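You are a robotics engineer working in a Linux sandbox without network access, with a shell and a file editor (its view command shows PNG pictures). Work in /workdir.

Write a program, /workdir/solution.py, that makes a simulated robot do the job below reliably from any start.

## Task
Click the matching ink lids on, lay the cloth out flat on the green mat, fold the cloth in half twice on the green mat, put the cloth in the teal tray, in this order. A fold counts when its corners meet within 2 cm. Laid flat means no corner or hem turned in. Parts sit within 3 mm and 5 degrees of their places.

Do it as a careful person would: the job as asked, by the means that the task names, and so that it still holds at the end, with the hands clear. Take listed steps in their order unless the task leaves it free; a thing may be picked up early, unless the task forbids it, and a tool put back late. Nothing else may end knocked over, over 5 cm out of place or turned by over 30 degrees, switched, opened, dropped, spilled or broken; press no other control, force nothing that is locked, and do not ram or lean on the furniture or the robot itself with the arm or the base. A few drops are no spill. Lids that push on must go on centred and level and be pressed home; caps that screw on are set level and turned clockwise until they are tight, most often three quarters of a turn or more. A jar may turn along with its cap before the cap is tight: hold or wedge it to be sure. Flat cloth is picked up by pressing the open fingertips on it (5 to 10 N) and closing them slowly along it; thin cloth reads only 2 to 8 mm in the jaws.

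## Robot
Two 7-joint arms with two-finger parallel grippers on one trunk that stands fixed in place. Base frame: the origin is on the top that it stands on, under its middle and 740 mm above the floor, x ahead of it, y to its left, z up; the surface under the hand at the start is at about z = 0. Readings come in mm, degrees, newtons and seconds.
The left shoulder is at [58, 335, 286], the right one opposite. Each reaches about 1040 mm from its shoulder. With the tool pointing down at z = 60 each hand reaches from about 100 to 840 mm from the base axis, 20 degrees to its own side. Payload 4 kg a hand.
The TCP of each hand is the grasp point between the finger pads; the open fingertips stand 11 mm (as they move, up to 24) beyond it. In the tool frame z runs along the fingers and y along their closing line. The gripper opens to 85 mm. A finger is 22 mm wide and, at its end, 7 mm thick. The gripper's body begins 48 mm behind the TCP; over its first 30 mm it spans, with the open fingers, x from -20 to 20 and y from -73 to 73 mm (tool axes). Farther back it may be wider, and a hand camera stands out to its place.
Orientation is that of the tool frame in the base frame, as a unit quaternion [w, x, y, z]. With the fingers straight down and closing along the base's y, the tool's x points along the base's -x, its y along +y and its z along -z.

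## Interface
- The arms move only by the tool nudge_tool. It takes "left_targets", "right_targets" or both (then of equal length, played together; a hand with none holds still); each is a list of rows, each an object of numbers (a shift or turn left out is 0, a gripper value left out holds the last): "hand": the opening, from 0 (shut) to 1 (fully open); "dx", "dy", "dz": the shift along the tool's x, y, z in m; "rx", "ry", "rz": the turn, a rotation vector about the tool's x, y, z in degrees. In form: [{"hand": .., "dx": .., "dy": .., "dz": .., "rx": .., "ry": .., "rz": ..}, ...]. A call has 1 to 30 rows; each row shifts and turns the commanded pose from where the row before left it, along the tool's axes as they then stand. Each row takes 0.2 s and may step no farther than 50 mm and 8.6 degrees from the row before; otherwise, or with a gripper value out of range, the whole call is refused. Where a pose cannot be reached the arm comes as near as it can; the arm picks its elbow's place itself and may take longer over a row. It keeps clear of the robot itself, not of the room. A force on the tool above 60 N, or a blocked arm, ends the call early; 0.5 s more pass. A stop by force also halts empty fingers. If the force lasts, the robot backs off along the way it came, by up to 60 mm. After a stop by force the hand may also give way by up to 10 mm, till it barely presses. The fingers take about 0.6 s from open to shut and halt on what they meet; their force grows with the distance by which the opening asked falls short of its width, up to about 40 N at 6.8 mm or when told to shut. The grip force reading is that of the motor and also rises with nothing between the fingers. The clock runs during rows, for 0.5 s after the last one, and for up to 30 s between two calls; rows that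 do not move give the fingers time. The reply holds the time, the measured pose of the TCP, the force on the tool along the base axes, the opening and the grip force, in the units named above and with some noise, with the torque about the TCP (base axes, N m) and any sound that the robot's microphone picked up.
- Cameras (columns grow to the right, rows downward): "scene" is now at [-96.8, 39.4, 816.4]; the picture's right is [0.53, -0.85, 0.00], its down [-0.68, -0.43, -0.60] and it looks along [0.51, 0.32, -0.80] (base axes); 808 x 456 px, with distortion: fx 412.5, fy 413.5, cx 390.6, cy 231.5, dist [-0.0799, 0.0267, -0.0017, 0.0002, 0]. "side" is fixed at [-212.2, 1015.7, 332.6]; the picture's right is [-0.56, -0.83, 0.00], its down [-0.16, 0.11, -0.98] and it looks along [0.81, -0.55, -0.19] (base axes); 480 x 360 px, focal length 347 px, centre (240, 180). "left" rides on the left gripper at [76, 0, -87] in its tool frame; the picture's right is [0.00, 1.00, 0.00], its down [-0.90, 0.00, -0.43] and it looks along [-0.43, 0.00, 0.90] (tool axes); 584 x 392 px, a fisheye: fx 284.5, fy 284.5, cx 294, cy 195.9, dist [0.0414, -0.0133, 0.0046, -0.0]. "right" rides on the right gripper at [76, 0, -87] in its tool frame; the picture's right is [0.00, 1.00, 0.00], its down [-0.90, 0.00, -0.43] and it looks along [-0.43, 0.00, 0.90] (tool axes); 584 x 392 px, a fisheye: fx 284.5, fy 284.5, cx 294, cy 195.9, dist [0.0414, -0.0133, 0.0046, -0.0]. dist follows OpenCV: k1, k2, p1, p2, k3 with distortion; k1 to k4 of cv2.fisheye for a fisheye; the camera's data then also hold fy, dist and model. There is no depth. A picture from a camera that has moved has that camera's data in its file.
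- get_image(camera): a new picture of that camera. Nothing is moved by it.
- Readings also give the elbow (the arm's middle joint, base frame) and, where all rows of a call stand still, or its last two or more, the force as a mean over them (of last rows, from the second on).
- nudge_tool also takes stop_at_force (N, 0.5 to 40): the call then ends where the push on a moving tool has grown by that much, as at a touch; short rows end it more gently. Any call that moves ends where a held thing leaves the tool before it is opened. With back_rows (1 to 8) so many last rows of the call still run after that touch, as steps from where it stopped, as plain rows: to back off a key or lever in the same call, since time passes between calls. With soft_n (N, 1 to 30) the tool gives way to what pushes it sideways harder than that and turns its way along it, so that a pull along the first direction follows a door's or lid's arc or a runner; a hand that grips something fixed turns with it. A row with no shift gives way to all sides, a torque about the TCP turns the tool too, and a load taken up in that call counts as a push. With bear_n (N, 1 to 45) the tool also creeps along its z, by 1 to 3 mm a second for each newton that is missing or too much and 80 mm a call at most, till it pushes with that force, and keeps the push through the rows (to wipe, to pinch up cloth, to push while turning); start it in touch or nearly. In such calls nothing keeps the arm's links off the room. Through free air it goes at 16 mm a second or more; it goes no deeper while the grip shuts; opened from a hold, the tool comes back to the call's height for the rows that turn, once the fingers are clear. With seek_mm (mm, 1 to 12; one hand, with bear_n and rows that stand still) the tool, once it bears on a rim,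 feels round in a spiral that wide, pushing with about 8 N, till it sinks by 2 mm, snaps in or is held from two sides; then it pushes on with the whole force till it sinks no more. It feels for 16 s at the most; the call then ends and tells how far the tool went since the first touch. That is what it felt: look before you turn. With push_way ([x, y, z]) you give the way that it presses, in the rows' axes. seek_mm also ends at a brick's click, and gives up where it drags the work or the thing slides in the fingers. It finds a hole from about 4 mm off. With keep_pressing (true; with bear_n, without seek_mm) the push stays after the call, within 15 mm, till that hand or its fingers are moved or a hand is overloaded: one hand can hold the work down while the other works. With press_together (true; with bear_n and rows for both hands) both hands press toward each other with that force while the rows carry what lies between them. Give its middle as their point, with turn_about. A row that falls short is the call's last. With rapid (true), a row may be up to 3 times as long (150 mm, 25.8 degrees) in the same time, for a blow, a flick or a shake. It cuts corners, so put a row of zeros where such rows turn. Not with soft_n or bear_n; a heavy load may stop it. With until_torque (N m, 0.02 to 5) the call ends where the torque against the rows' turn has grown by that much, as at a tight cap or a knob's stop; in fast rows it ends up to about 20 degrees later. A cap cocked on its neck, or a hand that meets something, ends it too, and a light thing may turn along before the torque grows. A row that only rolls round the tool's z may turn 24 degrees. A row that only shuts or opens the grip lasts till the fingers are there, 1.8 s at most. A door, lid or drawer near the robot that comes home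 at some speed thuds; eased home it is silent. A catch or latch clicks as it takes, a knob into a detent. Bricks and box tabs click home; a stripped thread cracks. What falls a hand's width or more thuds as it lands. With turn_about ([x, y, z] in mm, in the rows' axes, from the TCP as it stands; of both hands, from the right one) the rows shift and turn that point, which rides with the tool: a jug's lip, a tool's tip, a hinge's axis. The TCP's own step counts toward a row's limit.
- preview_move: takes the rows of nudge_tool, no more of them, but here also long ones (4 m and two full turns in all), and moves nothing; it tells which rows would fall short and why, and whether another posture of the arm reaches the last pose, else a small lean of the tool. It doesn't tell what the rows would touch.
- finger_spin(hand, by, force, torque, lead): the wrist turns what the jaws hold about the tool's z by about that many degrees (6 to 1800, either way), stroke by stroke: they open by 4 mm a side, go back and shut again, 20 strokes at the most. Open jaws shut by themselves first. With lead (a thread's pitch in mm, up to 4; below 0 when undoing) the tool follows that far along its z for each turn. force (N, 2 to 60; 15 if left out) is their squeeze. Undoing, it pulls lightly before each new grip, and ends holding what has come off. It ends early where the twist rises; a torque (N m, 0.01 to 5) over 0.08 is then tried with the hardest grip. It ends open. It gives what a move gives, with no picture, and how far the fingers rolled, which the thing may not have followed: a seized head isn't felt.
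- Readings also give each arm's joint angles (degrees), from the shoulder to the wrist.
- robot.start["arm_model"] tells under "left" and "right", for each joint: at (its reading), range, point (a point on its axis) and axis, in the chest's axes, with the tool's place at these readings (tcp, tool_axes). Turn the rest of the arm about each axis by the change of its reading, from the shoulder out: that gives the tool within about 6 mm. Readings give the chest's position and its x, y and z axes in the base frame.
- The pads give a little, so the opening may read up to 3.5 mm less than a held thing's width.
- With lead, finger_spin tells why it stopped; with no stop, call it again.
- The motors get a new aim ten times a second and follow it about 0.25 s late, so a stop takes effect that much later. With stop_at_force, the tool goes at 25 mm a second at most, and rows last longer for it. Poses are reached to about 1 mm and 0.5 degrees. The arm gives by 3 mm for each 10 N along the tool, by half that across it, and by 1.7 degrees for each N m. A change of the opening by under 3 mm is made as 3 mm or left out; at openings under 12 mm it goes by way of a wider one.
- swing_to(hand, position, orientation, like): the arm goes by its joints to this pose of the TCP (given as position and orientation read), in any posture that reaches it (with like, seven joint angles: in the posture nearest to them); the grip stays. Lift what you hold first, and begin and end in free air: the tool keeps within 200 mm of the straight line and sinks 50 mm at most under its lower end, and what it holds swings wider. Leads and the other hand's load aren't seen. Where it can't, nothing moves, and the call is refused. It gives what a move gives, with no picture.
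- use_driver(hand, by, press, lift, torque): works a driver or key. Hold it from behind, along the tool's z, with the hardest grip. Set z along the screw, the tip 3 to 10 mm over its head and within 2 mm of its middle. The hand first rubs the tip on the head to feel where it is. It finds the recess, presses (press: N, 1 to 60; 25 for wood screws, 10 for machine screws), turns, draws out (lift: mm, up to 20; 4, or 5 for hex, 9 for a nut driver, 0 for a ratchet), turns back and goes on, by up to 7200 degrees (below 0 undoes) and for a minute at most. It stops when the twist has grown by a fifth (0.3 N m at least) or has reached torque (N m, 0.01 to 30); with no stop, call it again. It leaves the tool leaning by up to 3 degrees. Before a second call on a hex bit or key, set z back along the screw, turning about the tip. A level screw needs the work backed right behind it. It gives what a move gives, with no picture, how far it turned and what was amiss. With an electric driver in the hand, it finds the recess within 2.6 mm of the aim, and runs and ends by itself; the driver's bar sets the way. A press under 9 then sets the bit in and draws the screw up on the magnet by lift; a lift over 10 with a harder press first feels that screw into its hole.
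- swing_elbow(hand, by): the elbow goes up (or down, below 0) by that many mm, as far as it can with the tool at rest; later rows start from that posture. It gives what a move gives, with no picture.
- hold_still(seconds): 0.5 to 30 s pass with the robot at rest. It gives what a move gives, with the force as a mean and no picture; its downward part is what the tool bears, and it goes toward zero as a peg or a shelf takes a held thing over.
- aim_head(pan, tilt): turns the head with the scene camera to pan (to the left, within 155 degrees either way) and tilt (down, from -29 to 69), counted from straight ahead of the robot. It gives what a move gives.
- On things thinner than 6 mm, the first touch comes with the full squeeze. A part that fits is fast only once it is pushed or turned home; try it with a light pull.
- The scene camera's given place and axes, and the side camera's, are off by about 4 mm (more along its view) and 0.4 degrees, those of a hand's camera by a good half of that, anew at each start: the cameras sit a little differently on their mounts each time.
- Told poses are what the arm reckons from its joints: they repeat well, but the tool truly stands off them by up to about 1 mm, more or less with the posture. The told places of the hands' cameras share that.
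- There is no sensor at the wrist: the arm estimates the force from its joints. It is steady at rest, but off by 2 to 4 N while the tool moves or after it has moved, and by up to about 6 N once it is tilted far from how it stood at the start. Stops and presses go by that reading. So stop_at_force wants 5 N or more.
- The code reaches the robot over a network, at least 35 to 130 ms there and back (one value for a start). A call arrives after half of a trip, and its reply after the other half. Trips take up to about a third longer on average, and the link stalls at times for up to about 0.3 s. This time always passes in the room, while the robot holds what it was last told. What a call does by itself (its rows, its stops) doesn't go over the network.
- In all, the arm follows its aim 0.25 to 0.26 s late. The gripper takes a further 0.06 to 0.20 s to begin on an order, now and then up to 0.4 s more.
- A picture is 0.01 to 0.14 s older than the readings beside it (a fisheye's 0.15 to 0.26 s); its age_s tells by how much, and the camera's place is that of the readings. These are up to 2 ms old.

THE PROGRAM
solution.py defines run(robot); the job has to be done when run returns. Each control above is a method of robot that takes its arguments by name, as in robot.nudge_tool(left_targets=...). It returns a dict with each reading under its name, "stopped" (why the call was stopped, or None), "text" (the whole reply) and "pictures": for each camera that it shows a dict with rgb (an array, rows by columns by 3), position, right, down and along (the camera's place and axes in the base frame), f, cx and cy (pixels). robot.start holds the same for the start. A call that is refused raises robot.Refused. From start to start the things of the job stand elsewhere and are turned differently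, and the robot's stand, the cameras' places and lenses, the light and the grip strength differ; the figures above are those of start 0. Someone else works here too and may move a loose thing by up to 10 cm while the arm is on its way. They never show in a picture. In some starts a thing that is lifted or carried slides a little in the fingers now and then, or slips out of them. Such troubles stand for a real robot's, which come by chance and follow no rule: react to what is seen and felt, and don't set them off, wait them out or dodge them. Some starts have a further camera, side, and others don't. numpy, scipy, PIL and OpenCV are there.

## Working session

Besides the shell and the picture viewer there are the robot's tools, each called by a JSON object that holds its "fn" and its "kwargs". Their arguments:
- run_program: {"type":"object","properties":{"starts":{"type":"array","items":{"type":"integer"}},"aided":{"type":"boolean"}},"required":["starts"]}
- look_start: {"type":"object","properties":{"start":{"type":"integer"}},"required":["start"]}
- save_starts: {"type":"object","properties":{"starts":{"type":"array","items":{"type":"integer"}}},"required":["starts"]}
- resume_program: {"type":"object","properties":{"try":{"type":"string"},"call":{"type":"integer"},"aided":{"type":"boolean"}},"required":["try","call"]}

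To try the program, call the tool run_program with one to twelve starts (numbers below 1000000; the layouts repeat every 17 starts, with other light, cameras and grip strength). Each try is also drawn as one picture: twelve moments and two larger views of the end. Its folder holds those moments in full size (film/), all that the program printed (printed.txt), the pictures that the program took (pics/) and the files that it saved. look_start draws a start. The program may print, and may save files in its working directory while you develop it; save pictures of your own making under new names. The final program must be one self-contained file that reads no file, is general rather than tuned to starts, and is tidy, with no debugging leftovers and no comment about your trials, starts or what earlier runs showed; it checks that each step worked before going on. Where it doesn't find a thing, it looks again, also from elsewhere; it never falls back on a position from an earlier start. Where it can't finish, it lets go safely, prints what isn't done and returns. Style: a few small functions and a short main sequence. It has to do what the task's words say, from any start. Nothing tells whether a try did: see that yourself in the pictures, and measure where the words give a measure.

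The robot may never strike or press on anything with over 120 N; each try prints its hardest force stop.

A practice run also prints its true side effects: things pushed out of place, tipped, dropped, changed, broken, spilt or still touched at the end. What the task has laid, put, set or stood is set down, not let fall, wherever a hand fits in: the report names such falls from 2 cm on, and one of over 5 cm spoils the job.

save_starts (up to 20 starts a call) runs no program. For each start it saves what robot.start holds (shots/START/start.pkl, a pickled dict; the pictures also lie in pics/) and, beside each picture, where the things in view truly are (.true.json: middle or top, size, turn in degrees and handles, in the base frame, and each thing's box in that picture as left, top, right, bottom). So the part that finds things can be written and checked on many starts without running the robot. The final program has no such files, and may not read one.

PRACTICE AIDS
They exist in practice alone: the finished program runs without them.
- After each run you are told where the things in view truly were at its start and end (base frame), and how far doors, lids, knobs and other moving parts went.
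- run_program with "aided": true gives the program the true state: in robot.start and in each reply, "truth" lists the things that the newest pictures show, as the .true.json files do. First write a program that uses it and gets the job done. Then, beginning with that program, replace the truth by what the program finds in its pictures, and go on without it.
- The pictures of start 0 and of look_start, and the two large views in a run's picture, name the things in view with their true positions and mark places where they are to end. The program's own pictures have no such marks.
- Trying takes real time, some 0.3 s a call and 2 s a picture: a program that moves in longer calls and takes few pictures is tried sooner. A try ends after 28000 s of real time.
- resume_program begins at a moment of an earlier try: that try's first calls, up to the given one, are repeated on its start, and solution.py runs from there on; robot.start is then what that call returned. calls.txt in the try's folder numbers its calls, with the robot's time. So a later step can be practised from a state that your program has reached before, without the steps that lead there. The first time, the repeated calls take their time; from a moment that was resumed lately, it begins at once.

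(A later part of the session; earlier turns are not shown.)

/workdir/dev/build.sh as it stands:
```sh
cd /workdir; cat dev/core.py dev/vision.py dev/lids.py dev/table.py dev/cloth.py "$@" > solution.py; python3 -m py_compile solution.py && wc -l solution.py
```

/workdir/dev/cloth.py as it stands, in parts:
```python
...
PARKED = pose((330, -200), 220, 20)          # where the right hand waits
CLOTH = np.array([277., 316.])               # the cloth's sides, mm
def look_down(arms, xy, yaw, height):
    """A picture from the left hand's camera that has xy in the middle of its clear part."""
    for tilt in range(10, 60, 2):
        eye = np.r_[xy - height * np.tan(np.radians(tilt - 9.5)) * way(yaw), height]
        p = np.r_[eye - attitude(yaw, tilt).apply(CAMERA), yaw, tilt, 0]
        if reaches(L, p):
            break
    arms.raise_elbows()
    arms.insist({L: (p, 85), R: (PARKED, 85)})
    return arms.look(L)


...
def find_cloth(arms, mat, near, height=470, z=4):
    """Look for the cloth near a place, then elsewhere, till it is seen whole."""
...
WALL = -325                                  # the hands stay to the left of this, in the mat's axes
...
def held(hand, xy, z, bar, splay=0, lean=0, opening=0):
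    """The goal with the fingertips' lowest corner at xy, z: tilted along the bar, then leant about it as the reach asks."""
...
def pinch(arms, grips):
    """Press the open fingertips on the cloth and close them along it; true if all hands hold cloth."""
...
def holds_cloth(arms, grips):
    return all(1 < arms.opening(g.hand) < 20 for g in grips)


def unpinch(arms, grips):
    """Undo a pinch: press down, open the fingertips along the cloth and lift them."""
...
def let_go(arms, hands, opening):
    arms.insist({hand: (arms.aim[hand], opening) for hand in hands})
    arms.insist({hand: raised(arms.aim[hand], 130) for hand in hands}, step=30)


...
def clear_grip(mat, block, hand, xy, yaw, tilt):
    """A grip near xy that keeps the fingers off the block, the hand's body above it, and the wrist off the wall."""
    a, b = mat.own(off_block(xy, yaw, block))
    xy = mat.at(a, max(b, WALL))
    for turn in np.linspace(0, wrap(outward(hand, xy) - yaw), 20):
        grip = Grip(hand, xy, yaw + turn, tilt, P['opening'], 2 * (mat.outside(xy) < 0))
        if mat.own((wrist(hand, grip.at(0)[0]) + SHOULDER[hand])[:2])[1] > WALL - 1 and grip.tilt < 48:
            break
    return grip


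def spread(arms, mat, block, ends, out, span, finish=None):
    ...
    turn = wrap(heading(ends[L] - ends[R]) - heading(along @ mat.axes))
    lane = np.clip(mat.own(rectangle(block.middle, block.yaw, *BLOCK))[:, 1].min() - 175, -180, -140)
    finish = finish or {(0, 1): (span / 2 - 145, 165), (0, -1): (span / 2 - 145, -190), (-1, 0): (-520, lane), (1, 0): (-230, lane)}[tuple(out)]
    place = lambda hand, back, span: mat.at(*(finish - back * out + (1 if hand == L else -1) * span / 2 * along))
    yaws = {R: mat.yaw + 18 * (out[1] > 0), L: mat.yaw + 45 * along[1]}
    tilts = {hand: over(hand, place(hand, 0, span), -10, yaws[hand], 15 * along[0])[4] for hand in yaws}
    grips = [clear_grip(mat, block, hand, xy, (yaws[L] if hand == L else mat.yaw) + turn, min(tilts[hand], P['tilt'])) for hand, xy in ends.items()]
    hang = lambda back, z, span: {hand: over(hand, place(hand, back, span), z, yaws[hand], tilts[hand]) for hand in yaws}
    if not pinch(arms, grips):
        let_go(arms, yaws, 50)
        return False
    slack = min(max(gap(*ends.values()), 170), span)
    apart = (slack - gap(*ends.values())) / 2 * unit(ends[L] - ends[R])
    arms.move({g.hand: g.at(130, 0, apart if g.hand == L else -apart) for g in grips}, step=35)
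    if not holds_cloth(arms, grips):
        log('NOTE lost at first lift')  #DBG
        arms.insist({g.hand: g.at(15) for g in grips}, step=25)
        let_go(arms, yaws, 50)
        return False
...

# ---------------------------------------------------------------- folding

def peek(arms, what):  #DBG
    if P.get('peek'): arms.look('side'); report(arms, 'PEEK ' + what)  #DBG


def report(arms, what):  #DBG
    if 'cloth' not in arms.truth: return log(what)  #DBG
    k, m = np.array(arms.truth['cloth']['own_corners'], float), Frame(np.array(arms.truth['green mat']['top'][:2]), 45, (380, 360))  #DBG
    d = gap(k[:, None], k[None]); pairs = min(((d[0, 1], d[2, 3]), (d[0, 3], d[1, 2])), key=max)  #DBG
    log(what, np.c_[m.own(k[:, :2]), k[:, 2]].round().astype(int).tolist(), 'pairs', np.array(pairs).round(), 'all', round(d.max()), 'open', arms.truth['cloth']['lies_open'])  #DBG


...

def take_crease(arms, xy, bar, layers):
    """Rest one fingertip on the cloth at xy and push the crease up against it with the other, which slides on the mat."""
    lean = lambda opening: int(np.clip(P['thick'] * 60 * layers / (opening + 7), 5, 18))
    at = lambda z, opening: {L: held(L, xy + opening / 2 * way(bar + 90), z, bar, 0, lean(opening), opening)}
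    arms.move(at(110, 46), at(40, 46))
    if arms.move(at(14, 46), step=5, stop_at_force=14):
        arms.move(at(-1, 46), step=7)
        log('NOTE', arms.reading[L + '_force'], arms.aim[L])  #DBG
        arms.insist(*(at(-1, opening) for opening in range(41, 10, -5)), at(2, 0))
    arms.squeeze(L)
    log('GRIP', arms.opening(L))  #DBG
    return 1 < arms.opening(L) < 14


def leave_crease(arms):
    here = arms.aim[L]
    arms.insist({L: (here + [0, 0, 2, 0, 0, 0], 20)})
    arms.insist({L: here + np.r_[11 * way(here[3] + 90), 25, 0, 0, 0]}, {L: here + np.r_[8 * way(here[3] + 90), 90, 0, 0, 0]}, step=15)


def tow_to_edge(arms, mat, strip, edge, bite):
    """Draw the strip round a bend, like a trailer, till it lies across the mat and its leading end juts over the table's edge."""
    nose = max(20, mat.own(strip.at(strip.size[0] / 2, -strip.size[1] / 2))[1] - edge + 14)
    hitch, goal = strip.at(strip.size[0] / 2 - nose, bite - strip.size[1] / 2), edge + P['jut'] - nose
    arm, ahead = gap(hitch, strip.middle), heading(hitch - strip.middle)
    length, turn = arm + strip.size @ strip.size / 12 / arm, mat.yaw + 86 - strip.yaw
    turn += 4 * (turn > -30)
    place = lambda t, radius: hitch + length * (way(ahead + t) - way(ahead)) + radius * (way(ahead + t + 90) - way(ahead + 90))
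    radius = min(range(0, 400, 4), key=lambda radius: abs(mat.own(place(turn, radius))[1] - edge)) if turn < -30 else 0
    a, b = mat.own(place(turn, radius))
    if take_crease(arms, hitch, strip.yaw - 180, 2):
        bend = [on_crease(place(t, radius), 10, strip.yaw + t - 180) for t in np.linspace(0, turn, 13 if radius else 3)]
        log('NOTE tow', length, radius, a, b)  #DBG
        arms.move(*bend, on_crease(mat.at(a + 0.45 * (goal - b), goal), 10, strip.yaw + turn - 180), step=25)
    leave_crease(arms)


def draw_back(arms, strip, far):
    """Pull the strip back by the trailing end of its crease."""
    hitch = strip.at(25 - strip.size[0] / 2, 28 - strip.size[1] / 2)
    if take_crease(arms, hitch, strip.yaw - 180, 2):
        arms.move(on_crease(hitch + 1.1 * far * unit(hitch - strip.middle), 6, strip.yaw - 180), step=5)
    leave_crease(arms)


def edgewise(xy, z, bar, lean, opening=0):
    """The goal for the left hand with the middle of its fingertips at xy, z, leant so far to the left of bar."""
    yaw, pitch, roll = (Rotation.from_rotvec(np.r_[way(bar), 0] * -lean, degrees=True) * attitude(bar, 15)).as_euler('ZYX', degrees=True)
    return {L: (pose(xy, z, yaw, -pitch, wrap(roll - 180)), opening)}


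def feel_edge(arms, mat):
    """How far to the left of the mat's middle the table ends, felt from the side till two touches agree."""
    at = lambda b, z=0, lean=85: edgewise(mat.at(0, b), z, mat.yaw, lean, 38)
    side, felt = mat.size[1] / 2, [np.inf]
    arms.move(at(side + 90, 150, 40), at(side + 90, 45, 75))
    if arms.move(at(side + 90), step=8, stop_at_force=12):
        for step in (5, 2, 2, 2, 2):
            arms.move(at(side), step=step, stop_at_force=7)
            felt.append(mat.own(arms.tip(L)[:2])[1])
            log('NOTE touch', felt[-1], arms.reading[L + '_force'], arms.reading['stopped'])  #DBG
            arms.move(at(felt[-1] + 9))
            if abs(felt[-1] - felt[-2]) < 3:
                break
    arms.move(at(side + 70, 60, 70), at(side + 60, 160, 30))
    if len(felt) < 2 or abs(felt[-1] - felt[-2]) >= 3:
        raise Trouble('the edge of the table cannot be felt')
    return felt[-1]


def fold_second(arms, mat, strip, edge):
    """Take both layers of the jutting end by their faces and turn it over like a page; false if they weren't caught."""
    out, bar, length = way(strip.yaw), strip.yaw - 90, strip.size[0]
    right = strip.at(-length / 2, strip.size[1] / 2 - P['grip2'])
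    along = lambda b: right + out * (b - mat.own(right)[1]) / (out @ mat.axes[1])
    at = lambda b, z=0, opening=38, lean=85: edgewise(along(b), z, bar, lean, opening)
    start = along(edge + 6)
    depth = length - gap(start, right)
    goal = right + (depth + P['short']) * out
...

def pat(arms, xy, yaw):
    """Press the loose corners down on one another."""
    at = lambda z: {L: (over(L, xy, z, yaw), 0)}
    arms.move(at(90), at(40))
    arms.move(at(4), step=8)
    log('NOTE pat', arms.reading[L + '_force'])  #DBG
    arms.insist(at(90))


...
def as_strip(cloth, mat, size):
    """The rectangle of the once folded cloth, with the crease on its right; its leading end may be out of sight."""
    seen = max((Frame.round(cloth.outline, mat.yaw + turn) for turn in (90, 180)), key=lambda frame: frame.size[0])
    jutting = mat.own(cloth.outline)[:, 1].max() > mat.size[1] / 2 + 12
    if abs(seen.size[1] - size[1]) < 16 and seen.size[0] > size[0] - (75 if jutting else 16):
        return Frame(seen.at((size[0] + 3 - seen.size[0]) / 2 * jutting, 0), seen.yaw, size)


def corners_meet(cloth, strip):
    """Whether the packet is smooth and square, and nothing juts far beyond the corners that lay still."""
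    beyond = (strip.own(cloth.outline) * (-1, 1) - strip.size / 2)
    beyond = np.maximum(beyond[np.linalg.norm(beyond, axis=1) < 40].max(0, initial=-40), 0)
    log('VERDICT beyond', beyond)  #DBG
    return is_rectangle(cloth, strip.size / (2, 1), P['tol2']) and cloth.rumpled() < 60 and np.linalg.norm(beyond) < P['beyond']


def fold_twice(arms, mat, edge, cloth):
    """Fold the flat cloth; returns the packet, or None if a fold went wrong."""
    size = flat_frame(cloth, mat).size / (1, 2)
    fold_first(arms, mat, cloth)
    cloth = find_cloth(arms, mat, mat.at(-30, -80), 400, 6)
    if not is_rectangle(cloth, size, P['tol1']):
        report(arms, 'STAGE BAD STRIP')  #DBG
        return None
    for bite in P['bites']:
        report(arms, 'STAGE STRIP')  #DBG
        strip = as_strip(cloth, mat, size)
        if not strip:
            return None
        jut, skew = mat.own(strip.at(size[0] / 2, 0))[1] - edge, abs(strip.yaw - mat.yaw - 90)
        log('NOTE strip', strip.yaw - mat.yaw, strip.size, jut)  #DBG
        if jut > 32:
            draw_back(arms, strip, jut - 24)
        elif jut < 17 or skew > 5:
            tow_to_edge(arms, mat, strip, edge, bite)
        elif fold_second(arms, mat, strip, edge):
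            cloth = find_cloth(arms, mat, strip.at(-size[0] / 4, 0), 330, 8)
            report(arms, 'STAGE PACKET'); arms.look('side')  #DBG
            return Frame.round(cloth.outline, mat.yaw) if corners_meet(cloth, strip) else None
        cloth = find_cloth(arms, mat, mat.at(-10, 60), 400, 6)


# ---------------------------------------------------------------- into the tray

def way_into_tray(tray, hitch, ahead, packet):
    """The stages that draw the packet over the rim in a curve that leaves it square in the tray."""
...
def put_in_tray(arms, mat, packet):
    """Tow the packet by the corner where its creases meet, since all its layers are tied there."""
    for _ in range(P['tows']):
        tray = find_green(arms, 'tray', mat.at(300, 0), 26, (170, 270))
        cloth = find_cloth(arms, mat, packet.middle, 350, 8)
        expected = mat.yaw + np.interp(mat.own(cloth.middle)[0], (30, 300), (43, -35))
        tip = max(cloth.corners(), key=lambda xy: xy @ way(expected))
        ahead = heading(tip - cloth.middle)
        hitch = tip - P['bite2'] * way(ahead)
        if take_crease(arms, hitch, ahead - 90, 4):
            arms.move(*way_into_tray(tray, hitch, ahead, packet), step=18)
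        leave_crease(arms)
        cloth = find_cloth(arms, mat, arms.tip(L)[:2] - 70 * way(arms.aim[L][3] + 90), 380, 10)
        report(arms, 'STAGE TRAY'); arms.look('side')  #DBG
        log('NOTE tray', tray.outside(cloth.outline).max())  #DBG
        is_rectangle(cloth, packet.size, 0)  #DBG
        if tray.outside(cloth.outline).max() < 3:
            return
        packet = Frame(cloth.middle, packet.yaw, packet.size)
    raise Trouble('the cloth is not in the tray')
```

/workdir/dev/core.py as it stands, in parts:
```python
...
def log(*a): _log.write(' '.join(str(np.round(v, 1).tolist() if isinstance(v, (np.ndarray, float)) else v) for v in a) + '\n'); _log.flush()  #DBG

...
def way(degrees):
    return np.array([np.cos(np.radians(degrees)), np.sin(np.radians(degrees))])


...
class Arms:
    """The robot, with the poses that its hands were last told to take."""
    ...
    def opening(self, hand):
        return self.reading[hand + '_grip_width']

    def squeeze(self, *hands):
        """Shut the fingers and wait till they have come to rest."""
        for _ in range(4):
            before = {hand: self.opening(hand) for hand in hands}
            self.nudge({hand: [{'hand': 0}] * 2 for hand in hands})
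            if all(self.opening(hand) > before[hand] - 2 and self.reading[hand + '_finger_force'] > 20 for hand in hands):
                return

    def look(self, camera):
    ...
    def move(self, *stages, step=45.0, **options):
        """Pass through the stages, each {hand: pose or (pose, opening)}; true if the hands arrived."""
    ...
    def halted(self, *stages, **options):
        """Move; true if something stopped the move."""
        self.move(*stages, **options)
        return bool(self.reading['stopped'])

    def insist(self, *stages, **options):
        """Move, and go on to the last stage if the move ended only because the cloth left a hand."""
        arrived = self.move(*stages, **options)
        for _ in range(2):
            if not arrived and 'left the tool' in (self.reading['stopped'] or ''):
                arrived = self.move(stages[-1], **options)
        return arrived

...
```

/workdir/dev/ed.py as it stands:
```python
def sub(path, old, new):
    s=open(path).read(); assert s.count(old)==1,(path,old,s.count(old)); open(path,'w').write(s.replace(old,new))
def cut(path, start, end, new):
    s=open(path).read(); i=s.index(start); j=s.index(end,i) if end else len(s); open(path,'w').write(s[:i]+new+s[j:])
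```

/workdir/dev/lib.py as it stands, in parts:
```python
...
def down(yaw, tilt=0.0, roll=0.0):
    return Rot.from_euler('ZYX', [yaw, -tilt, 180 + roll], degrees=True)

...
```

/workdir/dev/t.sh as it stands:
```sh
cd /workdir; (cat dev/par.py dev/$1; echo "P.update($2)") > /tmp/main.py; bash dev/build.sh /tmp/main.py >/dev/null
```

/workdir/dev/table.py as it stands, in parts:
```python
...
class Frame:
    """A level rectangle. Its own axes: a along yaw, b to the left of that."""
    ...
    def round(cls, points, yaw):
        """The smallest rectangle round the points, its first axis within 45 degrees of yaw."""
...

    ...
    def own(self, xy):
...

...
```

```bash
cd /workdir; cp dev/cloth.py dev/cloth_123.py; cat dev/ed.py; python3 - <<'E'
exec(open('dev/ed.py').read())
c='dev/cloth.py'
sub('dev/core.py',"""            if all(self.opening(hand) > before[hand] - 2 and self.reading[hand + '_finger_force'] > 20 for hand in hands):
                return""","""            if all(self.opening(hand) > before[hand] - 2 for hand in hands):
                return""")
sub(c,"    if arms.move(at(side + 90), step=8, stop_at_force=12):","    if not arms.halted(at(side + 90), step=8, stop_at_force=12):")
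sub(c,"""    xy = mat.at(a, max(b, WALL))
""","""    xy = mat.at(a, max(b, WALL))
    tilt = min(tilt, max(0, int(a + 600) // 6)) if hand == R else tilt
""")
# fold 1: try the hold first
sub(c,"""    if not pinch(arms, grips):
        return unpinch(arms, grips)
""","""    if not (pinch(arms, grips) and arms.move({g.hand: g.at(22) for g in grips}, step=15) and holds_cloth(arms, grips)):
        return unpinch(arms, grips)
""")
# crease
cut(c,"def take_crease(arms","def leave_crease",'''def take_crease(arms, xy, bar, thickness):
    """Rest one fingertip on the cloth at xy and push the crease up against it with the other, which slides on the mat."""
    lean = lambda opening: int(min(60 * thickness / (opening + 7), 18))
    at = lambda z, opening: {L: held(L, xy + opening / 2 * way(bar + 90), z, bar, 0, lean(opening), opening)}
    arms.move(at(110, 46), at(40, 46))
    if not arms.halted(at(14, 46), step=5, stop_at_force=14):
        arms.move(at(P['zc'], 46), step=7)
        log('NOTE', arms.reading[L + '_force'], arms.aim[L])  #DBG
        arms.insist(*(at(P['zc'], opening) for opening in range(41, 10, -5)), at(2, 0))
    arms.squeeze(L)
    log('GRIP', arms.opening(L))  #DBG
    return 1 < arms.opening(L) < 14


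''')
sub(c,"def tow_to_edge(arms, mat, strip, edge, bite):","def tow_to_edge(arms, mat, strip, edge, bite, thickness):")
sub(c,"    if take_crease(arms, hitch, strip.yaw - 180, 2):\n        bend","    if take_crease(arms, hitch, strip.yaw - 180, thickness):\n        bend")
sub(c,"take_crease(arms, hitch, ahead - 90, 4)","take_crease(arms, hitch, ahead - 90, P['thick4'])")
cut(c,"def draw_back(arms","def edgewise","")
cut(c,"def fold_second(arms","def pat(arms",'''class End:
    """The end of the strip that juts over the table's edge, and the place on it that the left hand takes."""

    def __init__(self, mat, strip, edge):
        self.out, self.bar, self.length = way(strip.yaw), strip.yaw - 90, strip.size[0]
        self.hem = strip.at(self.length / 2, strip.size[1] / 2 - P['grip2'])
        self.jut = mat.own(self.hem)[1] - edge
        self.depth = min(DEPTH, self.jut - 3)

    def at(self, depth, z=0, opening=38, lean=85):
        return edgewise(self.hem - depth * self.out, z, self.bar, lean, opening)


def take_end(arms, end):
    """Close the fingers on the two faces of the jutting end; true if they hold both layers."""
    low = -5 - max(end.jut - 26, 0)
    arms.move(end.at(-28, 150, lean=40), end.at(-28, 30, lean=70), end.at(-24, low, lean=70))
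    arms.move(end.at(end.depth - 6, low, lean=70), end.at(end.depth - 6), end.at(end.depth), step=15)
    arms.insist(*(end.at(end.depth, 0, opening) for opening in (25, 15, 0)))
    arms.squeeze(L)
    log('GRIP', arms.opening(L), 'depth', end.depth)  #DBG
    return 1.5 < arms.opening(L) < 5.5


def leave_end(arms, end, drawn):
    """Draw the end out by so much and let go of it."""
    arms.insist(end.at(end.depth - drawn, 0, 0), step=4)
    arms.insist(end.at(end.depth - drawn))
    arms.insist(end.at(-28 - drawn), end.at(-28 - drawn, 150, lean=40))


def fold_second(arms, end):
    """Turn the end that the left hand holds over like a page, and press the corners down."""
    reach = end.length - 2 * end.depth - P['short']
    page = lambda t: end.at(end.depth + reach * (1 - np.cos(np.pi * t)) / 2, P['z2'] * t + P['apex'] * end.length * np.sin(np.pi * t), 0, np.interp(t, (0, P['tl']), (85, -P['lean2'])))
    if arms.halted(*map(page, np.linspace(0, 1, 13)[1:]), step=18):
        return let_go(arms, [L], 18)
    peek(arms, 'over')  #DBG
    leave = lambda back, z, lean=-P['lean2']: end.at(end.depth + reach + back, z, 20, lean)
    arms.insist(leave(0, P['z2'] + 5))
    arms.insist(leave(36, P['z2'] + 9), leave(42, 120, -30), step=15)
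    peek(arms, 'left')  #DBG
    pat(arms, end.hem - (end.length - 18) * end.out + (P['grip2'] - 16) * way(end.bar + 180), end.bar)


''')
cut(c,"    for bite in P['bites']:","\n\n# ---------------------------------------------------------------- into the tray",'''    for bite, thickness in P['bites']:
        report(arms, 'STAGE STRIP')  #DBG
        strip = as_strip(cloth, mat, size)
        if not strip:
            return None
        end = End(mat, strip, edge)
        log('NOTE strip', strip.yaw - mat.yaw, strip.size, end.jut)  #DBG
        if end.jut < 10 or abs(strip.yaw - mat.yaw - 90) > 8:
            tow_to_edge(arms, mat, strip, edge, bite, thickness)
        elif not take_end(arms, end):
            leave_end(arms, end, 0)
        elif end.depth < DEPTH - 2.5:
            leave_end(arms, end, DEPTH + 4 - end.jut)
        else:
            fold_second(arms, end)
            cloth = find_cloth(arms, mat, strip.at(-size[0] / 4, 0), 330, 8)
            report(arms, 'STAGE PACKET'); arms.look('side')  #DBG
            return Frame.round(cloth.outline, mat.yaw) if corners_meet(cloth, strip) else None
        cloth = find_cloth(arms, mat, mat.at(-10, 60), 400, 6)
''')
sub(c,"# ---------------------------------------------------------------- folding\n","# ---------------------------------------------------------------- folding\n\nDEPTH = 21                                   # how much of the strip's end goes between the fingers, mm\n\n")
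E
cat > dev/par.py <<'E'


P = dict(passes=4, rope=305, jut=16, rounds=7, inset=18, opening=46, slack=6, tilt=25, release=60, peek=True, open1=38, in1R=24, in1L=14, runup=410, span1=250,
         short=4, grip2=70, z2=17, lean2=45, apex=0.28, tl=0.6, tol1=15, tol2=22, beyond=17, zc=-2, thick4=5,
         bites=((24, 1.8), (24, 1.0), (26, 2.6), (24, 1.8), (28, 1.4), (24, 1.8), (24, 1.0), (24, 1.8)), bite2=32, nose=26, final=52, tows=4)
E
cat dev/w15.py; grep -n "STAGE STRIP" -B3 runs/123_start13/log.txt | head -30 | cut -c1-150; sed -n '226,240p' runs/123_start13/calls.txt | cut -c1-150; grep -n "NOTE touch" runs/123_start13/log.txt
```

```text
def sub(path, old, new):
    s=open(path).read(); assert s.count(old)==1,(path,old,s.count(old)); open(path,'w').write(s.replace(old,new))
def cut(path, start, end, new):
    s=open(path).read(); i=s.index(start); j=s.index(end,i) if end else len(s); open(path,'w').write(s[:i]+new+s[j:])


def run(robot):
    global fold_first, flat_frame
    arms = Arms(robot); arms.look('scene')
    mat = Frame(np.array(arms.truth['green mat']['top'][:2]), 45, (375, 355))
    fold_first = lambda *a: None
    flat_frame = lambda *a: Frame((0, 0), 45, CLOTH)
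    edge = feel_edge(arms, mat)
    packet = fold_twice(arms, mat, edge, None)
    log('NOTE packet', bool(packet))
    if packet and P.get('tray'): put_in_tray(arms, mat, packet)
356-[226] picture left [[868.0, 469.0, 4.0], [668.0, 277.0, 5.0], [669.0, 273.0, 3.0], [867.0, 466.0, 3.0]] 0.5 12.0
357-   cloth [-25.7, -76.5] 50 True [[-163.6, -150.0], [106.8, -155.3], [111.1, -0.5], [-160.5, 3.8]]
358-VERDICT [277.0, 158.0] [153.8, 270.5, 154.9, 271.6] [-4.2, -6.5, -3.1, -5.4] 4.1 1.7 49.7 rumpled 0.0
359:STAGE STRIP [[113, -157, 4], [-164, -151, 5], [-166, -155, 3], [110, -158, 3]] pairs [3.0, 5.0] all 279 open 0.5
--
373-[236] t=510.3 l n=4 p=[662.3, 370.8, 397.4, 45.0, 12.6, 0.1] F=[1.2, -2.0, 1.8] w=85.1 gf=0.0 r n=4 p=[328.6, -199.0, 246.3, 20.0, -0.0, -0.2] F=[
374-[237] picture left [[867.0, 469.0, 4.0], [675.0, 275.0, 5.0], [677.0, 270.0, 3.0], [867.0, 467.0, 3.0]] 0.5 14.0
375-   cloth [-24.1, -80.4] 49 True [[-160.2, -158.6], [107.1, -156.5], [105.0, 0.5], [-159.1, -9.0]]
376:STAGE STRIP [[112, -156, 4], [-161, -158, 5], [-163, -163, 3], [111, -158, 3]] pairs [2.0, 6.0] all 275 open 0.5
--
390-[247] t=525.6 l n=4 p=[659.1, 369.4, 397.6, 44.8, 12.8, -0.1] F=[-0.3, -0.9, -1.2] w=84.8 gf=0.0 r n=4 p=[328.6, -199.2, 246.3, 20.0, -0.0, -0.2] 
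391-[248] picture left [[867.0, 471.0, 4.0], [675.0, 274.0, 5.0], [678.0, 269.0, 3.0], [866.0, 468.0, 3.0]] 0.5 19.0
392-   cloth [-24.5, -80.9] 48 True [[-159.9, -158.4], [108.5, -153.1], [106.4, -0.3], [-164.1, -20.5]]
393:STAGE STRIP [[114, -155, 4], [-161, -158, 5], [-163, -164, 3], [111, -156, 3]] pairs [3.0, 6.0] all 277 open 0.5
--
410-[261] t=543.9 l n=4 p=[658.0, 372.0, 397.6, 45.0, 12.6, -0.1] F=[-1.0, -1.2, 0.7] w=85.1 gf=0.1 r n=4 p=[328.6, -199.2, 246.3, 20.0, -0.0, -0.2] F
411-[262] picture left [[867.0, 471.0, 4.0], [675.0, 273.0, 5.0], [679.0, 269.0, 3.0], [866.0, 468.0, 3.0]] 0.5 15.0
412-   cloth [-24.5, -80.4] 49 True [[-159.6, -159.9], [109.8, -153.5], [107.7, -0.8], [-161.7, -13.5]]
413:STAGE STRIP [[114, -155, 4], [-162, -159, 5], [-162, -165, 3], [111, -156, 3]] pairs [3.0, 6.0] all 276 open 0.5
--
430-[275] t=569.5 l n=12 p=[586.4, 490.0, 299.6, 44.9, 10.6, 0.2] F=[-2.3, 0.1, 0.2] w=85.1 gf=0.1 r n=12 p=[328.6, -199.4, 246.2, 20.0, -0.1, -0.3] F
431-[276] picture left [[632.0, 429.0, 6.0], [456.0, 637.0, -16.0], [447.0, 602.0, -18.0], [641.0, 422.0, 5.0]] 0.5 17.0
432-   cloth [-9.4, 85.5] 40 True [[-82.1, -27.0], [71.7, -19.5], [70.6, 193.6], [-89.5, 192.6]]
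433:STAGE STRIP [[-82, -18, 6], [-59, 253, -16], [-91, 235, -18], [-81, -30, 5]] pairs [11.0, 36.0] all 284 open 0.5
226 494.7 s get_image
227 496.8 s nudge_tool
228 498.6 s nudge_tool
229 499.8 s nudge_tool
230 502.2 s nudge_tool
231 503.2 s nudge_tool
232 504.4 s nudge_tool
233 506.4 s nudge_tool
234 508.8 s nudge_tool
235 508.8 s get_image
236 510.3 s nudge_tool
237 510.4 s get_image
238 512.9 s nudge_tool
239 514.7 s nudge_tool
240 515.9 s nudge_tool
90:NOTE touch 221.8 [-3.8, -5.4, 1.7] stopped in row 13 (left hand): the force on the tool changed by as much as was asked; the commanded pose now lies on the row's line, as far along as the tool got
94:NOTE touch 221.9 [-2.2, -3.8, -1.4] stopped in row 9 (left hand): the force on the tool changed by as much as was asked; the commanded pose now lies on the row's line, as far along as the tool got
```

```bash
cd /workdir; cat > dev/w15.py <<'E'


def run(robot):
    global fold_first, flat_frame, is_rectangle
    arms = Arms(robot); arms.look('scene')
    mat = Frame(np.array(arms.truth['green mat']['top'][:2]), 45, (375, 355))
    fold_first = lambda *a: None
    flat_frame = lambda *a: Frame((0, 0), 45, CLOTH)
    real, first = is_rectangle, [1]
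    is_rectangle = lambda *a: bool(first and first.pop()) or real(*a)
    packet = fold_twice(arms, mat, P.get('edge', 219), None)
    log('NOTE packet', bool(packet))
    if packet and P.get('tray'): put_in_tray(arms, mat, packet)
E
bash dev/t.sh w15.py "edge=221"
```

```text
(no output)
```

{"fn": "resume_program", "kwargs": {"try": "123_start13", "call": 226, "aided": true}}

```text
start 13: the program ran to its end; ended at 580 s after 48 calls; force stops 0; side effects: none; picture: runs/124_start13/film.png
truly, at the start (base frame, mm): ink pad block middle [385.0, 306.0, 13.0], turned -141.0 degrees; red ink pad lid middle [287.0, 339.0, 8.0], turned -144.0 degrees; green ink pad lid middle [400.0, 450.0, 8.0], turned -148.0 degrees; blue ink pad lid middle [337.0, 394.0, 8.0], turned 126.0 degrees; cloth middle [538.0, 204.0, 19.0], its own corners [[587.0, 141.0, 1.0], [499.0, 115.0, 3.0], [416.0, 234.0, 22.0], [596.0, 227.0, 3.0]], 23% lying open; green mat top [677.0, 500.0, 2.0], turned -135.0 degrees; cloth tray top [885.0, 737.0, 4.0], turned -135.0 degrees
truly, at the end (base frame, mm): ink pad block middle [381.0, 308.0, 13.0], turned -141.0 degrees; red ink pad lid middle [431.0, 348.0, 25.0], turned -142.0 degrees; green ink pad lid middle [381.0, 308.0, 25.0], turned -141.0 degrees; blue ink pad lid middle [332.0, 268.0, 25.0], turned 129.0 degrees; cloth middle [655.0, 536.0, 8.0], its own corners [[656.0, 433.0, 4.0], [652.0, 447.0, 13.0], [650.0, 453.0, 17.0], [653.0, 433.0, 3.0]], 26% lying open; green mat top [677.0, 500.0, 2.0], turned -135.0 degrees; cloth tray top [885.0, 737.0, 4.0], turned -135.0 degrees; teal tray middle [885.0, 737.0, 13.0], turned -135.0 degrees
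```

```bash
cd /workdir; r=$(ls runs | tail -1 | cut -c1-3); bash dev/s.sh $r; python3 dev/shear.py $r; python3 dev/stage.py $r 300 'STAGE STRIP' 'STAGE PACKET' - 200 1
```

```text
== runs/124_start13
STRIP(496 [3, 5]) jut-307.4@179.2 g2.9 STRIP(518 [3, 19]) jut24.9@89.7 g11.5 STRIP(533 [3, 20]) jut24.2@90.0 g13.6 STRIP(548 [3, 19]) jut29.5@90.0 g2.4 PACKET(579 25) bey[3.9, 0.0] V8/6/580
124_start13 (2,4,z5/3) (3,1,z4/3) L277 | (-3,-2,z4/3) (10,-5,z-2/-17) L272 | (-3,-2,z4/3) (12,-4,z-2/-18) L271 | (-3,-2,z4/3) (11,-3,z-2/-17) L271 | PK[[2,-3,4],[9,10,13],[12,16,17],[0,0,3]]
```

```bash
cd /workdir; cut -c1-260 runs/124_start13/log.txt | sed -n 18,75p
```

```text
[12] ELBOW left [-22.2, 13.6, 47.8] [-8.9, -6.5, 55.3] [-18.3, 7.8, 49.9] [-38.6, 72.1, -14.9, 17.1, 12.9, 104.2, 83.0] orque: [0.04, 0.03, -0.15] right_grip_width: 85.1 right_finger_force: 0.1 right_joint angles: [57.0, 3.0, 33.8, 116.6, -2.1, 61.2, -2.2] rig
[13] t=518.9 l n=12 p=[582.8, 490.0, 300.5, 44.9, 10.1, 0.2] F=[-0.5, -1.7, 0.7] w=85.1 gf=0.1 r n=12 p=[329.3, -201.3, 243.5, 20.0, -0.2, 0.2] F=[0.5, -1.0, 1.1] w=85.1 gf=0.1 
[14] picture left [[656.0, 433.0, 4.0], [463.0, 633.0, -2.0], [467.0, 622.0, -17.0], [653.0, 434.0, 3.0]] 0.5 12.0
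   cloth [16.6, 82.2] 41 True [[-58.8, -31.2], [95.0, -30.2], [93.9, 195.8], [-59.9, 192.6]]
STAGE STRIP [[-62, -33, 4], [-57, 245, -2], [-62, 235, -17], [-64, -30, 3]] pairs [3.0, 19.0] all 278 open 0.5
NOTE strip 89.7 [277.0, 158.0] 24.9
[15] t=522.3 l n=12 p=[471.5, 708.5, 2.4, 59.0, 5.3, -70.7] F=[-2.8, -2.9, 0.3] w=37.6 gf=0.1 
[16] t=524.1 l n=6 p=[502.6, 676.8, 1.6, 59.5, 1.3, -84.8] F=[-1.9, -2.7, 0.2] w=37.6 gf=0.1 
[17] t=526.3 l n=3 p=[502.4, 677.3, 0.9, 59.5, 1.3, -85.0] F=[-1.8, -3.0, -0.2] w=11.5 gf=26.7 
[18] t=527.3 l n=2 p=[502.4, 677.3, 1.0, 59.5, 1.3, -85.0] F=[-1.8, -3.1, -0.3] w=11.5 gf=27.1 
GRIP 11.5 depth 21
[19] t=528.1 l n=1 p=[502.4, 677.3, 0.9, 59.5, 1.3, -85.0] F=[-1.8, -3.0, -0.4] w=11.5 gf=26.2 
[20] t=529.1 l n=1 p=[502.3, 677.3, 1.9, 59.5, 1.3, -85.0] F=[-1.2, -3.0, 0.1] w=38.4 gf=0.1 
[21] t=531.3 l n=8 p=[473.4, 705.1, 167.8, 54.5, 11.6, -40.8] F=[-0.6, -2.9, -0.3] w=38.4 gf=0.1 
[22] t=533.5 l n=7 p=[582.8, 489.7, 300.5, 45.1, 10.3, 0.2] F=[-1.3, -1.2, 1.1] w=84.8 gf=0.0 r n=7 p=[329.3, -201.2, 243.7, 20.0, -0.2, 0.2] F=[0.5, -1.3, 0.8] w=85.1 gf=0.0 
[23] picture left [[656.0, 433.0, 4.0], [464.0, 633.0, -2.0], [469.0, 622.0, -18.0], [653.0, 434.0, 3.0]] 0.5 12.0
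   cloth [16.2, 81.9] 41 True [[-58.8, -31.2], [95.0, -30.2], [93.9, 195.8], [-59.9, 194.7]]
STAGE STRIP [[-62, -33, 4], [-57, 245, -2], [-61, 233, -18], [-64, -30, 3]] pairs [3.0, 20.0] all 277 open 0.5
NOTE strip 90.0 [277.0, 158.0] 24.2
[24] t=536.9 l n=12 p=[471.3, 706.7, 1.7, 58.9, 5.4, -70.6] F=[-1.0, -3.1, -0.6] w=38.1 gf=0.1 
[25] t=538.6 l n=6 p=[502.4, 676.2, 0.7, 60.1, 1.3, -85.1] F=[-1.2, -3.2, 0.7] w=38.1 gf=0.0 
[26] t=540.9 l n=3 p=[502.2, 676.1, 0.9, 60.1, 1.2, -85.1] F=[-1.7, -3.0, 1.7] w=13.6 gf=25.0 
[27] t=541.9 l n=2 p=[502.2, 676.1, 1.0, 60.1, 1.3, -85.1] F=[-1.7, -3.1, 1.3] w=13.6 gf=24.8 
GRIP 13.6 depth 21
[28] t=542.7 l n=1 p=[502.2, 676.1, 0.9, 60.1, 1.3, -85.1] F=[-1.6, -3.0, 1.3] w=13.6 gf=25.4 
[29] t=543.7 l n=1 p=[502.2, 676.1, 0.9, 60.1, 1.3, -85.1] F=[-1.7, -3.0, 1.4] w=37.6 gf=0.0 
[30] t=546.6 l n=8 p=[473.2, 704.4, 166.4, 54.7, 11.4, -40.8] F=[-0.3, -2.0, -0.3] w=37.6 gf=0.1 
[31] t=548.6 l n=7 p=[581.7, 490.4, 299.7, 45.3, 10.1, 0.1] F=[-1.2, -0.6, -0.7] w=85.1 gf=0.2 r n=7 p=[329.4, -201.1, 243.8, 20.0, -0.2, 0.2] F=[0.8, -1.6, 0.9] w=85.1 gf=0.1 
[32] picture left [[656.0, 433.0, 4.0], [464.0, 633.0, -2.0], [469.0, 623.0, -17.0], [653.0, 434.0, 3.0]] 0.5 12.0
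   cloth [14.6, 84.7] 40 True [[-58.8, -27.0], [92.9, -23.8], [89.7, 195.8], [-62.0, 194.7]]
STAGE STRIP [[-62, -33, 4], [-57, 245, -2], [-60, 234, -17], [-64, -30, 3]] pairs [3.0, 19.0] all 277 open 0.5
NOTE strip 90.0 [277.0, 158.0] 29.5
[33] t=552.7 l n=12 p=[467.0, 708.8, -0.5, 59.1, 5.2, -70.4] F=[-1.5, -2.2, 1.0] w=38.1 gf=0.0 
[34] t=554.4 l n=6 p=[497.4, 678.3, 1.6, 59.7, 1.5, -85.1] F=[-2.0, -4.1, 0.4] w=38.1 gf=0.1 
[35] t=561.4 l n=3 p=[497.5, 678.4, 3.2, 59.6, 1.6, -85.4] F=[-1.1, -4.5, 3.1] w=2.4 gf=27.0 
[36] t=562.4 l n=2 p=[497.5, 678.4, 3.1, 59.6, 1.6, -85.4] F=[-1.2, -4.4, 3.0] w=2.4 gf=27.2 
GRIP 2.4 depth 21
[37] t=569.0 l n=30 p=[687.0, 488.1, 41.5, 34.2, 10.6, 46.3] F=[-0.9, -0.4, 1.0] w=2.4 gf=26.3 
[38] t=569.9 l n=1 p=[687.2, 487.1, 34.0, 34.2, 10.7, 46.5] F=[-1.2, -0.9, 5.1] w=2.4 gf=26.9 
[39] picture side [[656.0, 433.0, 4.0], [653.0, 450.0, 18.0], [645.0, 456.0, 24.0], [653.0, 433.0, 3.0]] 0.3 29.0
PEEK over [[-62, -33, 4], [-52, -18, 18], [-54, -8, 24], [-64, -30, 3]] pairs [3.0, 12.0] all 32 open 0.3
[40] t=571.2 l n=1 p=[688.0, 486.6, 36.9, 34.3, 10.7, 46.0] F=[-1.0, -0.3, 0.5] w=19.5 gf=0.0 
[41] t=573.6 l n=9 p=[715.1, 460.2, 138.7, 37.1, 12.7, 31.2] F=[-1.6, 0.4, 2.3] w=19.5 gf=0.1 
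[42] picture side [[656.0, 433.0, 4.0], [653.0, 448.0, 15.0], [650.0, 454.0, 20.0], [653.0, 433.0, 3.0]] 0.3 28.0
PEEK left [[-62, -33, 4], [-54, -20, 15], [-52, -13, 20], [-64, -30, 3]] pairs [3.0, 8.0] all 27 open 0.3
[43] t=575.7 l n=7 p=[648.7, 459.5, 63.0, 45.0, -0.0, 0.3] F=[-1.2, -0.7, 1.0] w=0.0 gf=21.6 
[44] t=577.3 l n=5 p=[648.4, 460.2, 30.7, 45.2, 0.1, 0.2] F=[-5.7, -1.0, 7.3] w=0.0 gf=21.8 
NOTE pat [-5.7, -1.0, 7.3]
[45] t=578.3 l n=2 p=[647.8, 459.1, 112.9, 45.2, 0.1, 0.2] F=[0.5, 0.1, -0.7] w=0.0 gf=21.6 
[46] t=579.5 l n=3 p=[612.6, 495.8, 230.0, 45.1, 9.9, -0.0] F=[-1.0, -0.4, -0.2] w=85.1 gf=0.2 r n=3 p=[329.3, -201.0, 243.7, 20.0, -0.3, 0.2] F=[0.7, -1.8, 1.0] w=85.1 gf=0.1 
[47] picture left [[656.0, 433.0, 4.0], [652.0, 447.0, 13.0], [650.0, 453.0, 17.0], [653.0, 433.0, 3.0]] 0.3 28.0
   cloth [16.1, 41.0] 25 True [[-58.8, -28.3], [90.8, -29.4], [96.1, 107.4], [-60.9, 109.5]]
STAGE PACKET [[-62, -33, 4], [-55, -20, 13], [-52, -14, 17], [-64, -30, 3]] pairs [3.0, 7.0] all 25 open 0.3
[48] picture side [[656.0, 433.0, 4.0], [652.0, 447.0, 13.0], [650.0, 453.0, 17.0], [653.0, 433.0, 3.0]] 0.3 28.0
VERDICT beyond [3.9, 0.0]
VERDICT [138.5, 158.0] [137.9, 149.6, 136.9, 157.0] [-0.6, -8.4, -1.6, -1.0] 5.5 0.2 25.5 rumpled 580.5
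NOTE packet False
```

View /tmp/a.png

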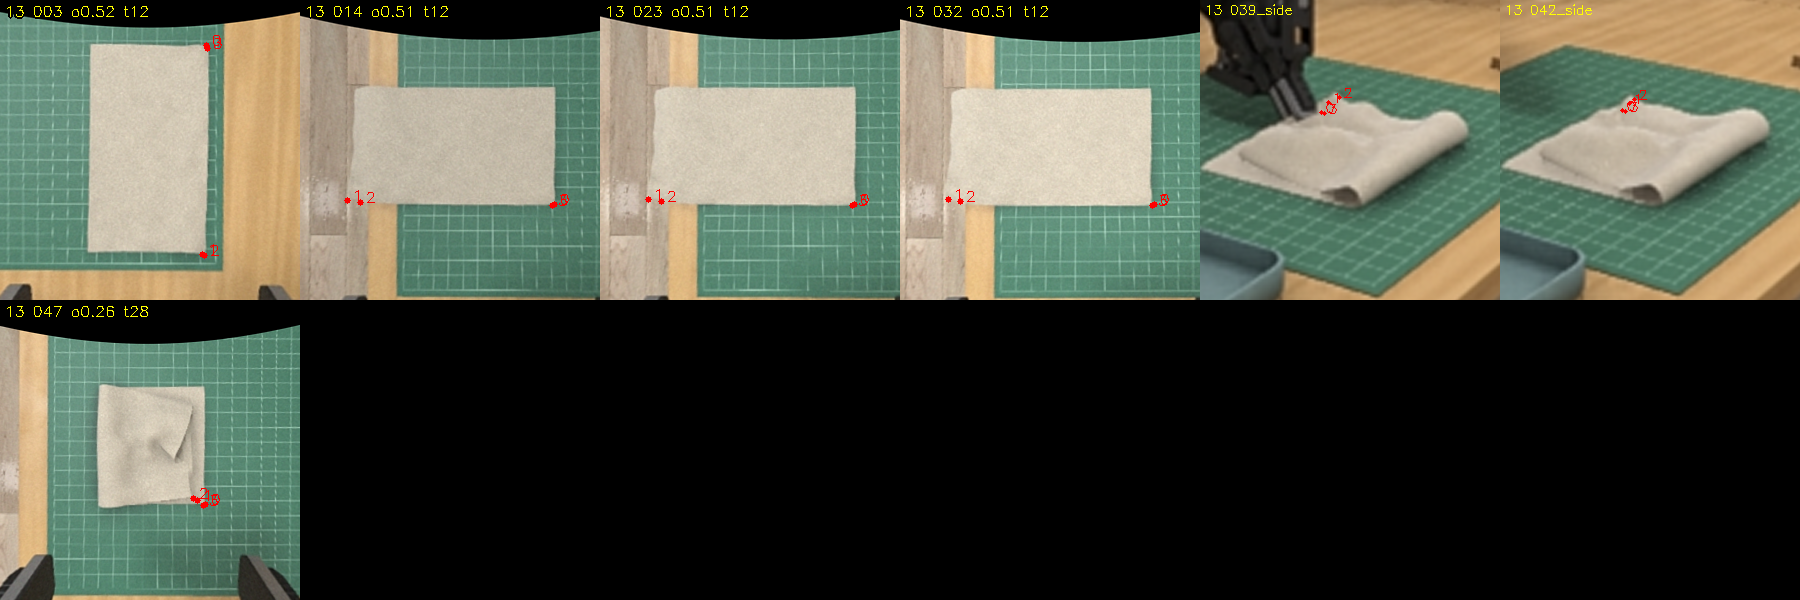

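```bash
cd /workdir; python3 - <<'E'
exec(open('dev/ed.py').read())
c='dev/cloth.py'
sub(c,"    arms.insist({L: (p, 85), R: (PARKED, 85)})\n","    arms.insist(*[{L: (p, 85), R: (PARKED, 85)}] * 3)\n")
cut(c,"class End:","def fold_second",'''class End:
    """The end of the strip that juts over the table's edge, and the place on it that the left hand takes."""

    def __init__(self, mat, strip, edge):
        self.out, self.bar, self.length = way(strip.yaw), strip.yaw - 90, strip.size[0]
        self.hem = strip.at(self.length / 2, strip.size[1] / 2 - P['grip2'])
        self.jut = mat.own(self.hem)[1] - edge

    def at(self, depth, z=0, opening=0, lean=85):
        return edgewise(self.hem - depth * self.out, z, self.bar, lean, opening)

    def resting(self, depth, opening):
        """The goal that has the end lying level on the lower finger."""
        return self.at(depth, opening / 2 + 1, opening)


def take_end(arms, end):
    """Lift the drooping end level, draw it out far enough and close on its faces; true if both layers are held."""
    depth, low = end.jut - 3.5, -5 - max(end.jut - 24, 0)
    arms.move(end.at(-28, 150, 38, 40), end.at(-28, 30, 38, 70), end.at(-24, low, 38, 70))
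    arms.move(end.at(depth - 6, low, 38, 70), end.at(depth - 2, low + 3, 38), end.at(depth, low + 5, 38), step=15)
    arms.move(end.at(depth * 0.7, 10, 38), end.resting(depth * 0.6, 38), end.resting(min(depth, P['depth']), 38), step=5)
    arms.insist(*(end.resting(min(depth, P['depth']), opening) for opening in (30, 22, 14, 0)))
    if depth < P['depth']:
        arms.squeeze(L)
        log('GRIP', arms.opening(L), 'depth', depth)  #DBG
        end.hem = end.hem + (P['depth'] - depth) * end.out
        arms.insist(end.resting(depth, 0), step=4)
        arms.insist(end.resting(depth, 16))
        arms.insist(end.resting(P['depth'], 16), end.resting(P['depth'], 0), step=4)
    arms.squeeze(L)
    log('GRIP', arms.opening(L), 'depth', depth)  #DBG
    peek(arms, 'taken')  #DBG
    if 1.5 < arms.opening(L) < 5.5:
        return True
    arms.insist(end.resting(P['depth'], 30))
    arms.insist(end.resting(-28, 30), end.at(-28, 150, 38, 40), step=20)
    return False


''')
s=open(c).read()
s=s.replace("end.depth","P['depth']").replace("DEPTH = 21                                   # how much of the strip's end goes between the fingers, mm\n\n","")
open(c,'w').write(s)
sub(c,"""        elif not take_end(arms, end):
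            leave_end(arms, end, 0)
        elif P['depth'] < DEPTH - 2.5:
            leave_end(arms, end, DEPTH + 4 - end.jut)
        else:
""","""        elif take_end(arms, end):
""")
sub('dev/par.py','jut=16','jut=13, depth=23')
E
bash dev/t.sh w15.py "edge=221"
```

```text
(no output)
```

{"fn": "resume_program", "kwargs": {"try": "123_start13", "call": 226, "aided": true}}

```text
start 13: the program ran to its end; ended at 551 s after 36 calls; force stops 0; side effects: none; picture: runs/125_start13/film.png
truly, at the start (base frame, mm): ink pad block middle [385.0, 306.0, 13.0], turned -141.0 degrees; red ink pad lid middle [287.0, 339.0, 8.0], turned -144.0 degrees; green ink pad lid middle [400.0, 450.0, 8.0], turned -148.0 degrees; blue ink pad lid middle [337.0, 394.0, 8.0], turned 126.0 degrees; cloth middle [538.0, 204.0, 19.0], its own corners [[587.0, 141.0, 1.0], [499.0, 115.0, 3.0], [416.0, 234.0, 22.0], [596.0, 227.0, 3.0]], 23% lying open; green mat top [677.0, 500.0, 2.0], turned -135.0 degrees; cloth tray top [885.0, 737.0, 4.0], turned -135.0 degrees
truly, at the end (base frame, mm): ink pad block middle [381.0, 308.0, 13.0], turned -141.0 degrees; red ink pad lid middle [431.0, 348.0, 25.0], turned -142.0 degrees; green ink pad lid middle [381.0, 308.0, 25.0], turned -141.0 degrees; blue ink pad lid middle [332.0, 268.0, 25.0], turned 129.0 degrees; cloth middle [656.0, 535.0, 7.0], its own corners [[657.0, 433.0, 4.0], [646.0, 445.0, 12.0], [640.0, 443.0, 12.0], [654.0, 433.0, 3.0]], 26% lying open; green mat top [677.0, 500.0, 2.0], turned -135.0 degrees; cloth tray top [885.0, 737.0, 4.0], turned -135.0 degrees; teal tray middle [885.0, 737.0, 13.0], turned -135.0 degrees
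```

```bash
cd /workdir; r=$(ls runs | tail -1 | cut -c1-3); bash dev/s.sh $r; python3 dev/shear.py $r; python3 dev/stage.py $r 300 'STAGE STRIP' 'STAGE PACKET' - 200 0; grep -A22 'NOTE strip 9\|NOTE strip 8' runs/${r}_*/log.txt | cut -c1-170
```

```text
== runs/125_start13
STRIP(496 [3, 5]) jut-307.5@179.2 g2.9 STRIP(519 [2, 19]) jut23.1@90.0 g2.9 g2.4 PACKET(550 21) bey[0.0, 2.7] V7/7/0
125_start13 (2,4,z5/3) (3,1,z4/3) L277 | (-1,-1,z4/3) (10,-6,z-1/-16) L272 | PK[[2,-2,4],[3,14,12],[-2,17,12],[0,0,3]]
NOTE strip 90.0 [277.0, 158.0] 23.1
[15] t=522.7 l n=12 p=[472.4, 706.5, 3.2, 59.2, 5.2, -70.6] F=[-2.3, -3.5, 2.0] w=37.6 gf=0.0 
[16] t=524.4 l n=6 p=[502.5, 677.1, 1.2, 59.8, 1.3, -85.0] F=[-1.2, -3.2, 0.1] w=37.6 gf=0.0 
[17] t=526.6 l n=8 p=[502.8, 676.2, 21.7, 59.8, 1.3, -85.0] F=[-1.7, -3.7, 0.6] w=37.6 gf=0.0 
[18] t=528.0 l n=4 p=[503.4, 676.3, 3.6, 59.7, 1.3, -85.1] F=[-1.6, -1.6, 0.7] w=2.9 gf=27.0 
[19] t=529.0 l n=2 p=[503.2, 676.3, 3.5, 59.8, 1.3, -85.2] F=[-1.1, -1.9, 1.0] w=2.9 gf=26.8 
GRIP 2.9 depth 19.6
[20] t=529.8 l n=1 p=[500.5, 678.5, 3.3, 59.7, 1.3, -85.2] F=[-0.9, -4.6, 1.8] w=2.9 gf=26.7 
[21] t=531.0 l n=1 p=[500.4, 679.0, 10.0, 59.7, 1.3, -85.2] F=[-1.2, -3.7, -0.8] w=15.7 gf=0.0 
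[22] t=532.2 l n=3 p=[502.8, 676.3, 2.6, 59.7, 1.3, -85.2] F=[-1.1, -3.5, 0.9] w=2.4 gf=27.4 
[23] t=533.2 l n=2 p=[502.7, 676.4, 2.5, 59.7, 1.3, -85.2] F=[-1.1, -3.6, 0.9] w=2.4 gf=26.6 
GRIP 2.4 depth 19.6
[24] picture side [[657.0, 433.0, 4.0], [464.0, 631.0, -1.0], [462.0, 629.0, -10.0], [655.0, 433.0, 3.0]] 0.5 13.0
PEEK taken [[-62, -33, 4], [-58, 243, -1], [-61, 243, -10], [-63, -32, 3]] pairs [2.0, 9.0] all 277 open 0.5
[25] t=539.9 l n=30 p=[688.7, 489.0, 42.0, 34.2, 10.3, 46.1] F=[-0.5, 1.8, 3.1] w=2.4 gf=26.6 
[26] t=540.7 l n=1 p=[687.3, 488.7, 32.1, 34.2, 10.2, 46.3] F=[0.5, 0.7, 1.7] w=2.4 gf=26.3 
[27] picture side [[657.0, 433.0, 4.0], [650.0, 448.0, 16.0], [639.0, 451.0, 34.0], [655.0, 433.0, 3.0]] 0.3 34.0
PEEK over [[-62, -33, 4], [-56, -18, 16], [-62, -8, 34], [-63, -32, 3]] pairs [2.0, 21.0] all 39 open 0.3
[28] t=542.0 l n=1 p=[687.8, 487.6, 37.2, 34.3, 10.3, 46.1] F=[-0.4, -0.5, 0.7] w=19.5 gf=0.2 
[29] t=544.4 l n=9 p=[717.5, 461.5, 139.1, 37.2, 12.9, 30.9] F=[-0.7, 1.2, 2.2] w=19.5 gf=0.0 
[30] picture side [[657.0, 433.0, 4.0], [648.0, 445.0, 13.0], [642.0, 443.0, 15.0], [655.0, 433.0, 3.0]] 0.3 23.0
PEEK left [[-62, -33, 4], [-59, -18, 13], [-65, -16, 15], [-63, -32, 3]] pairs [2.0, 7.0] all 21 open 0.3
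[31] t=546.5 l n=7 p=[652.7, 459.6, 62.7, 44.9, -0.0, 0.3] F=[0.6, -0.2, -0.1] w=0.0 gf=21.5 
```

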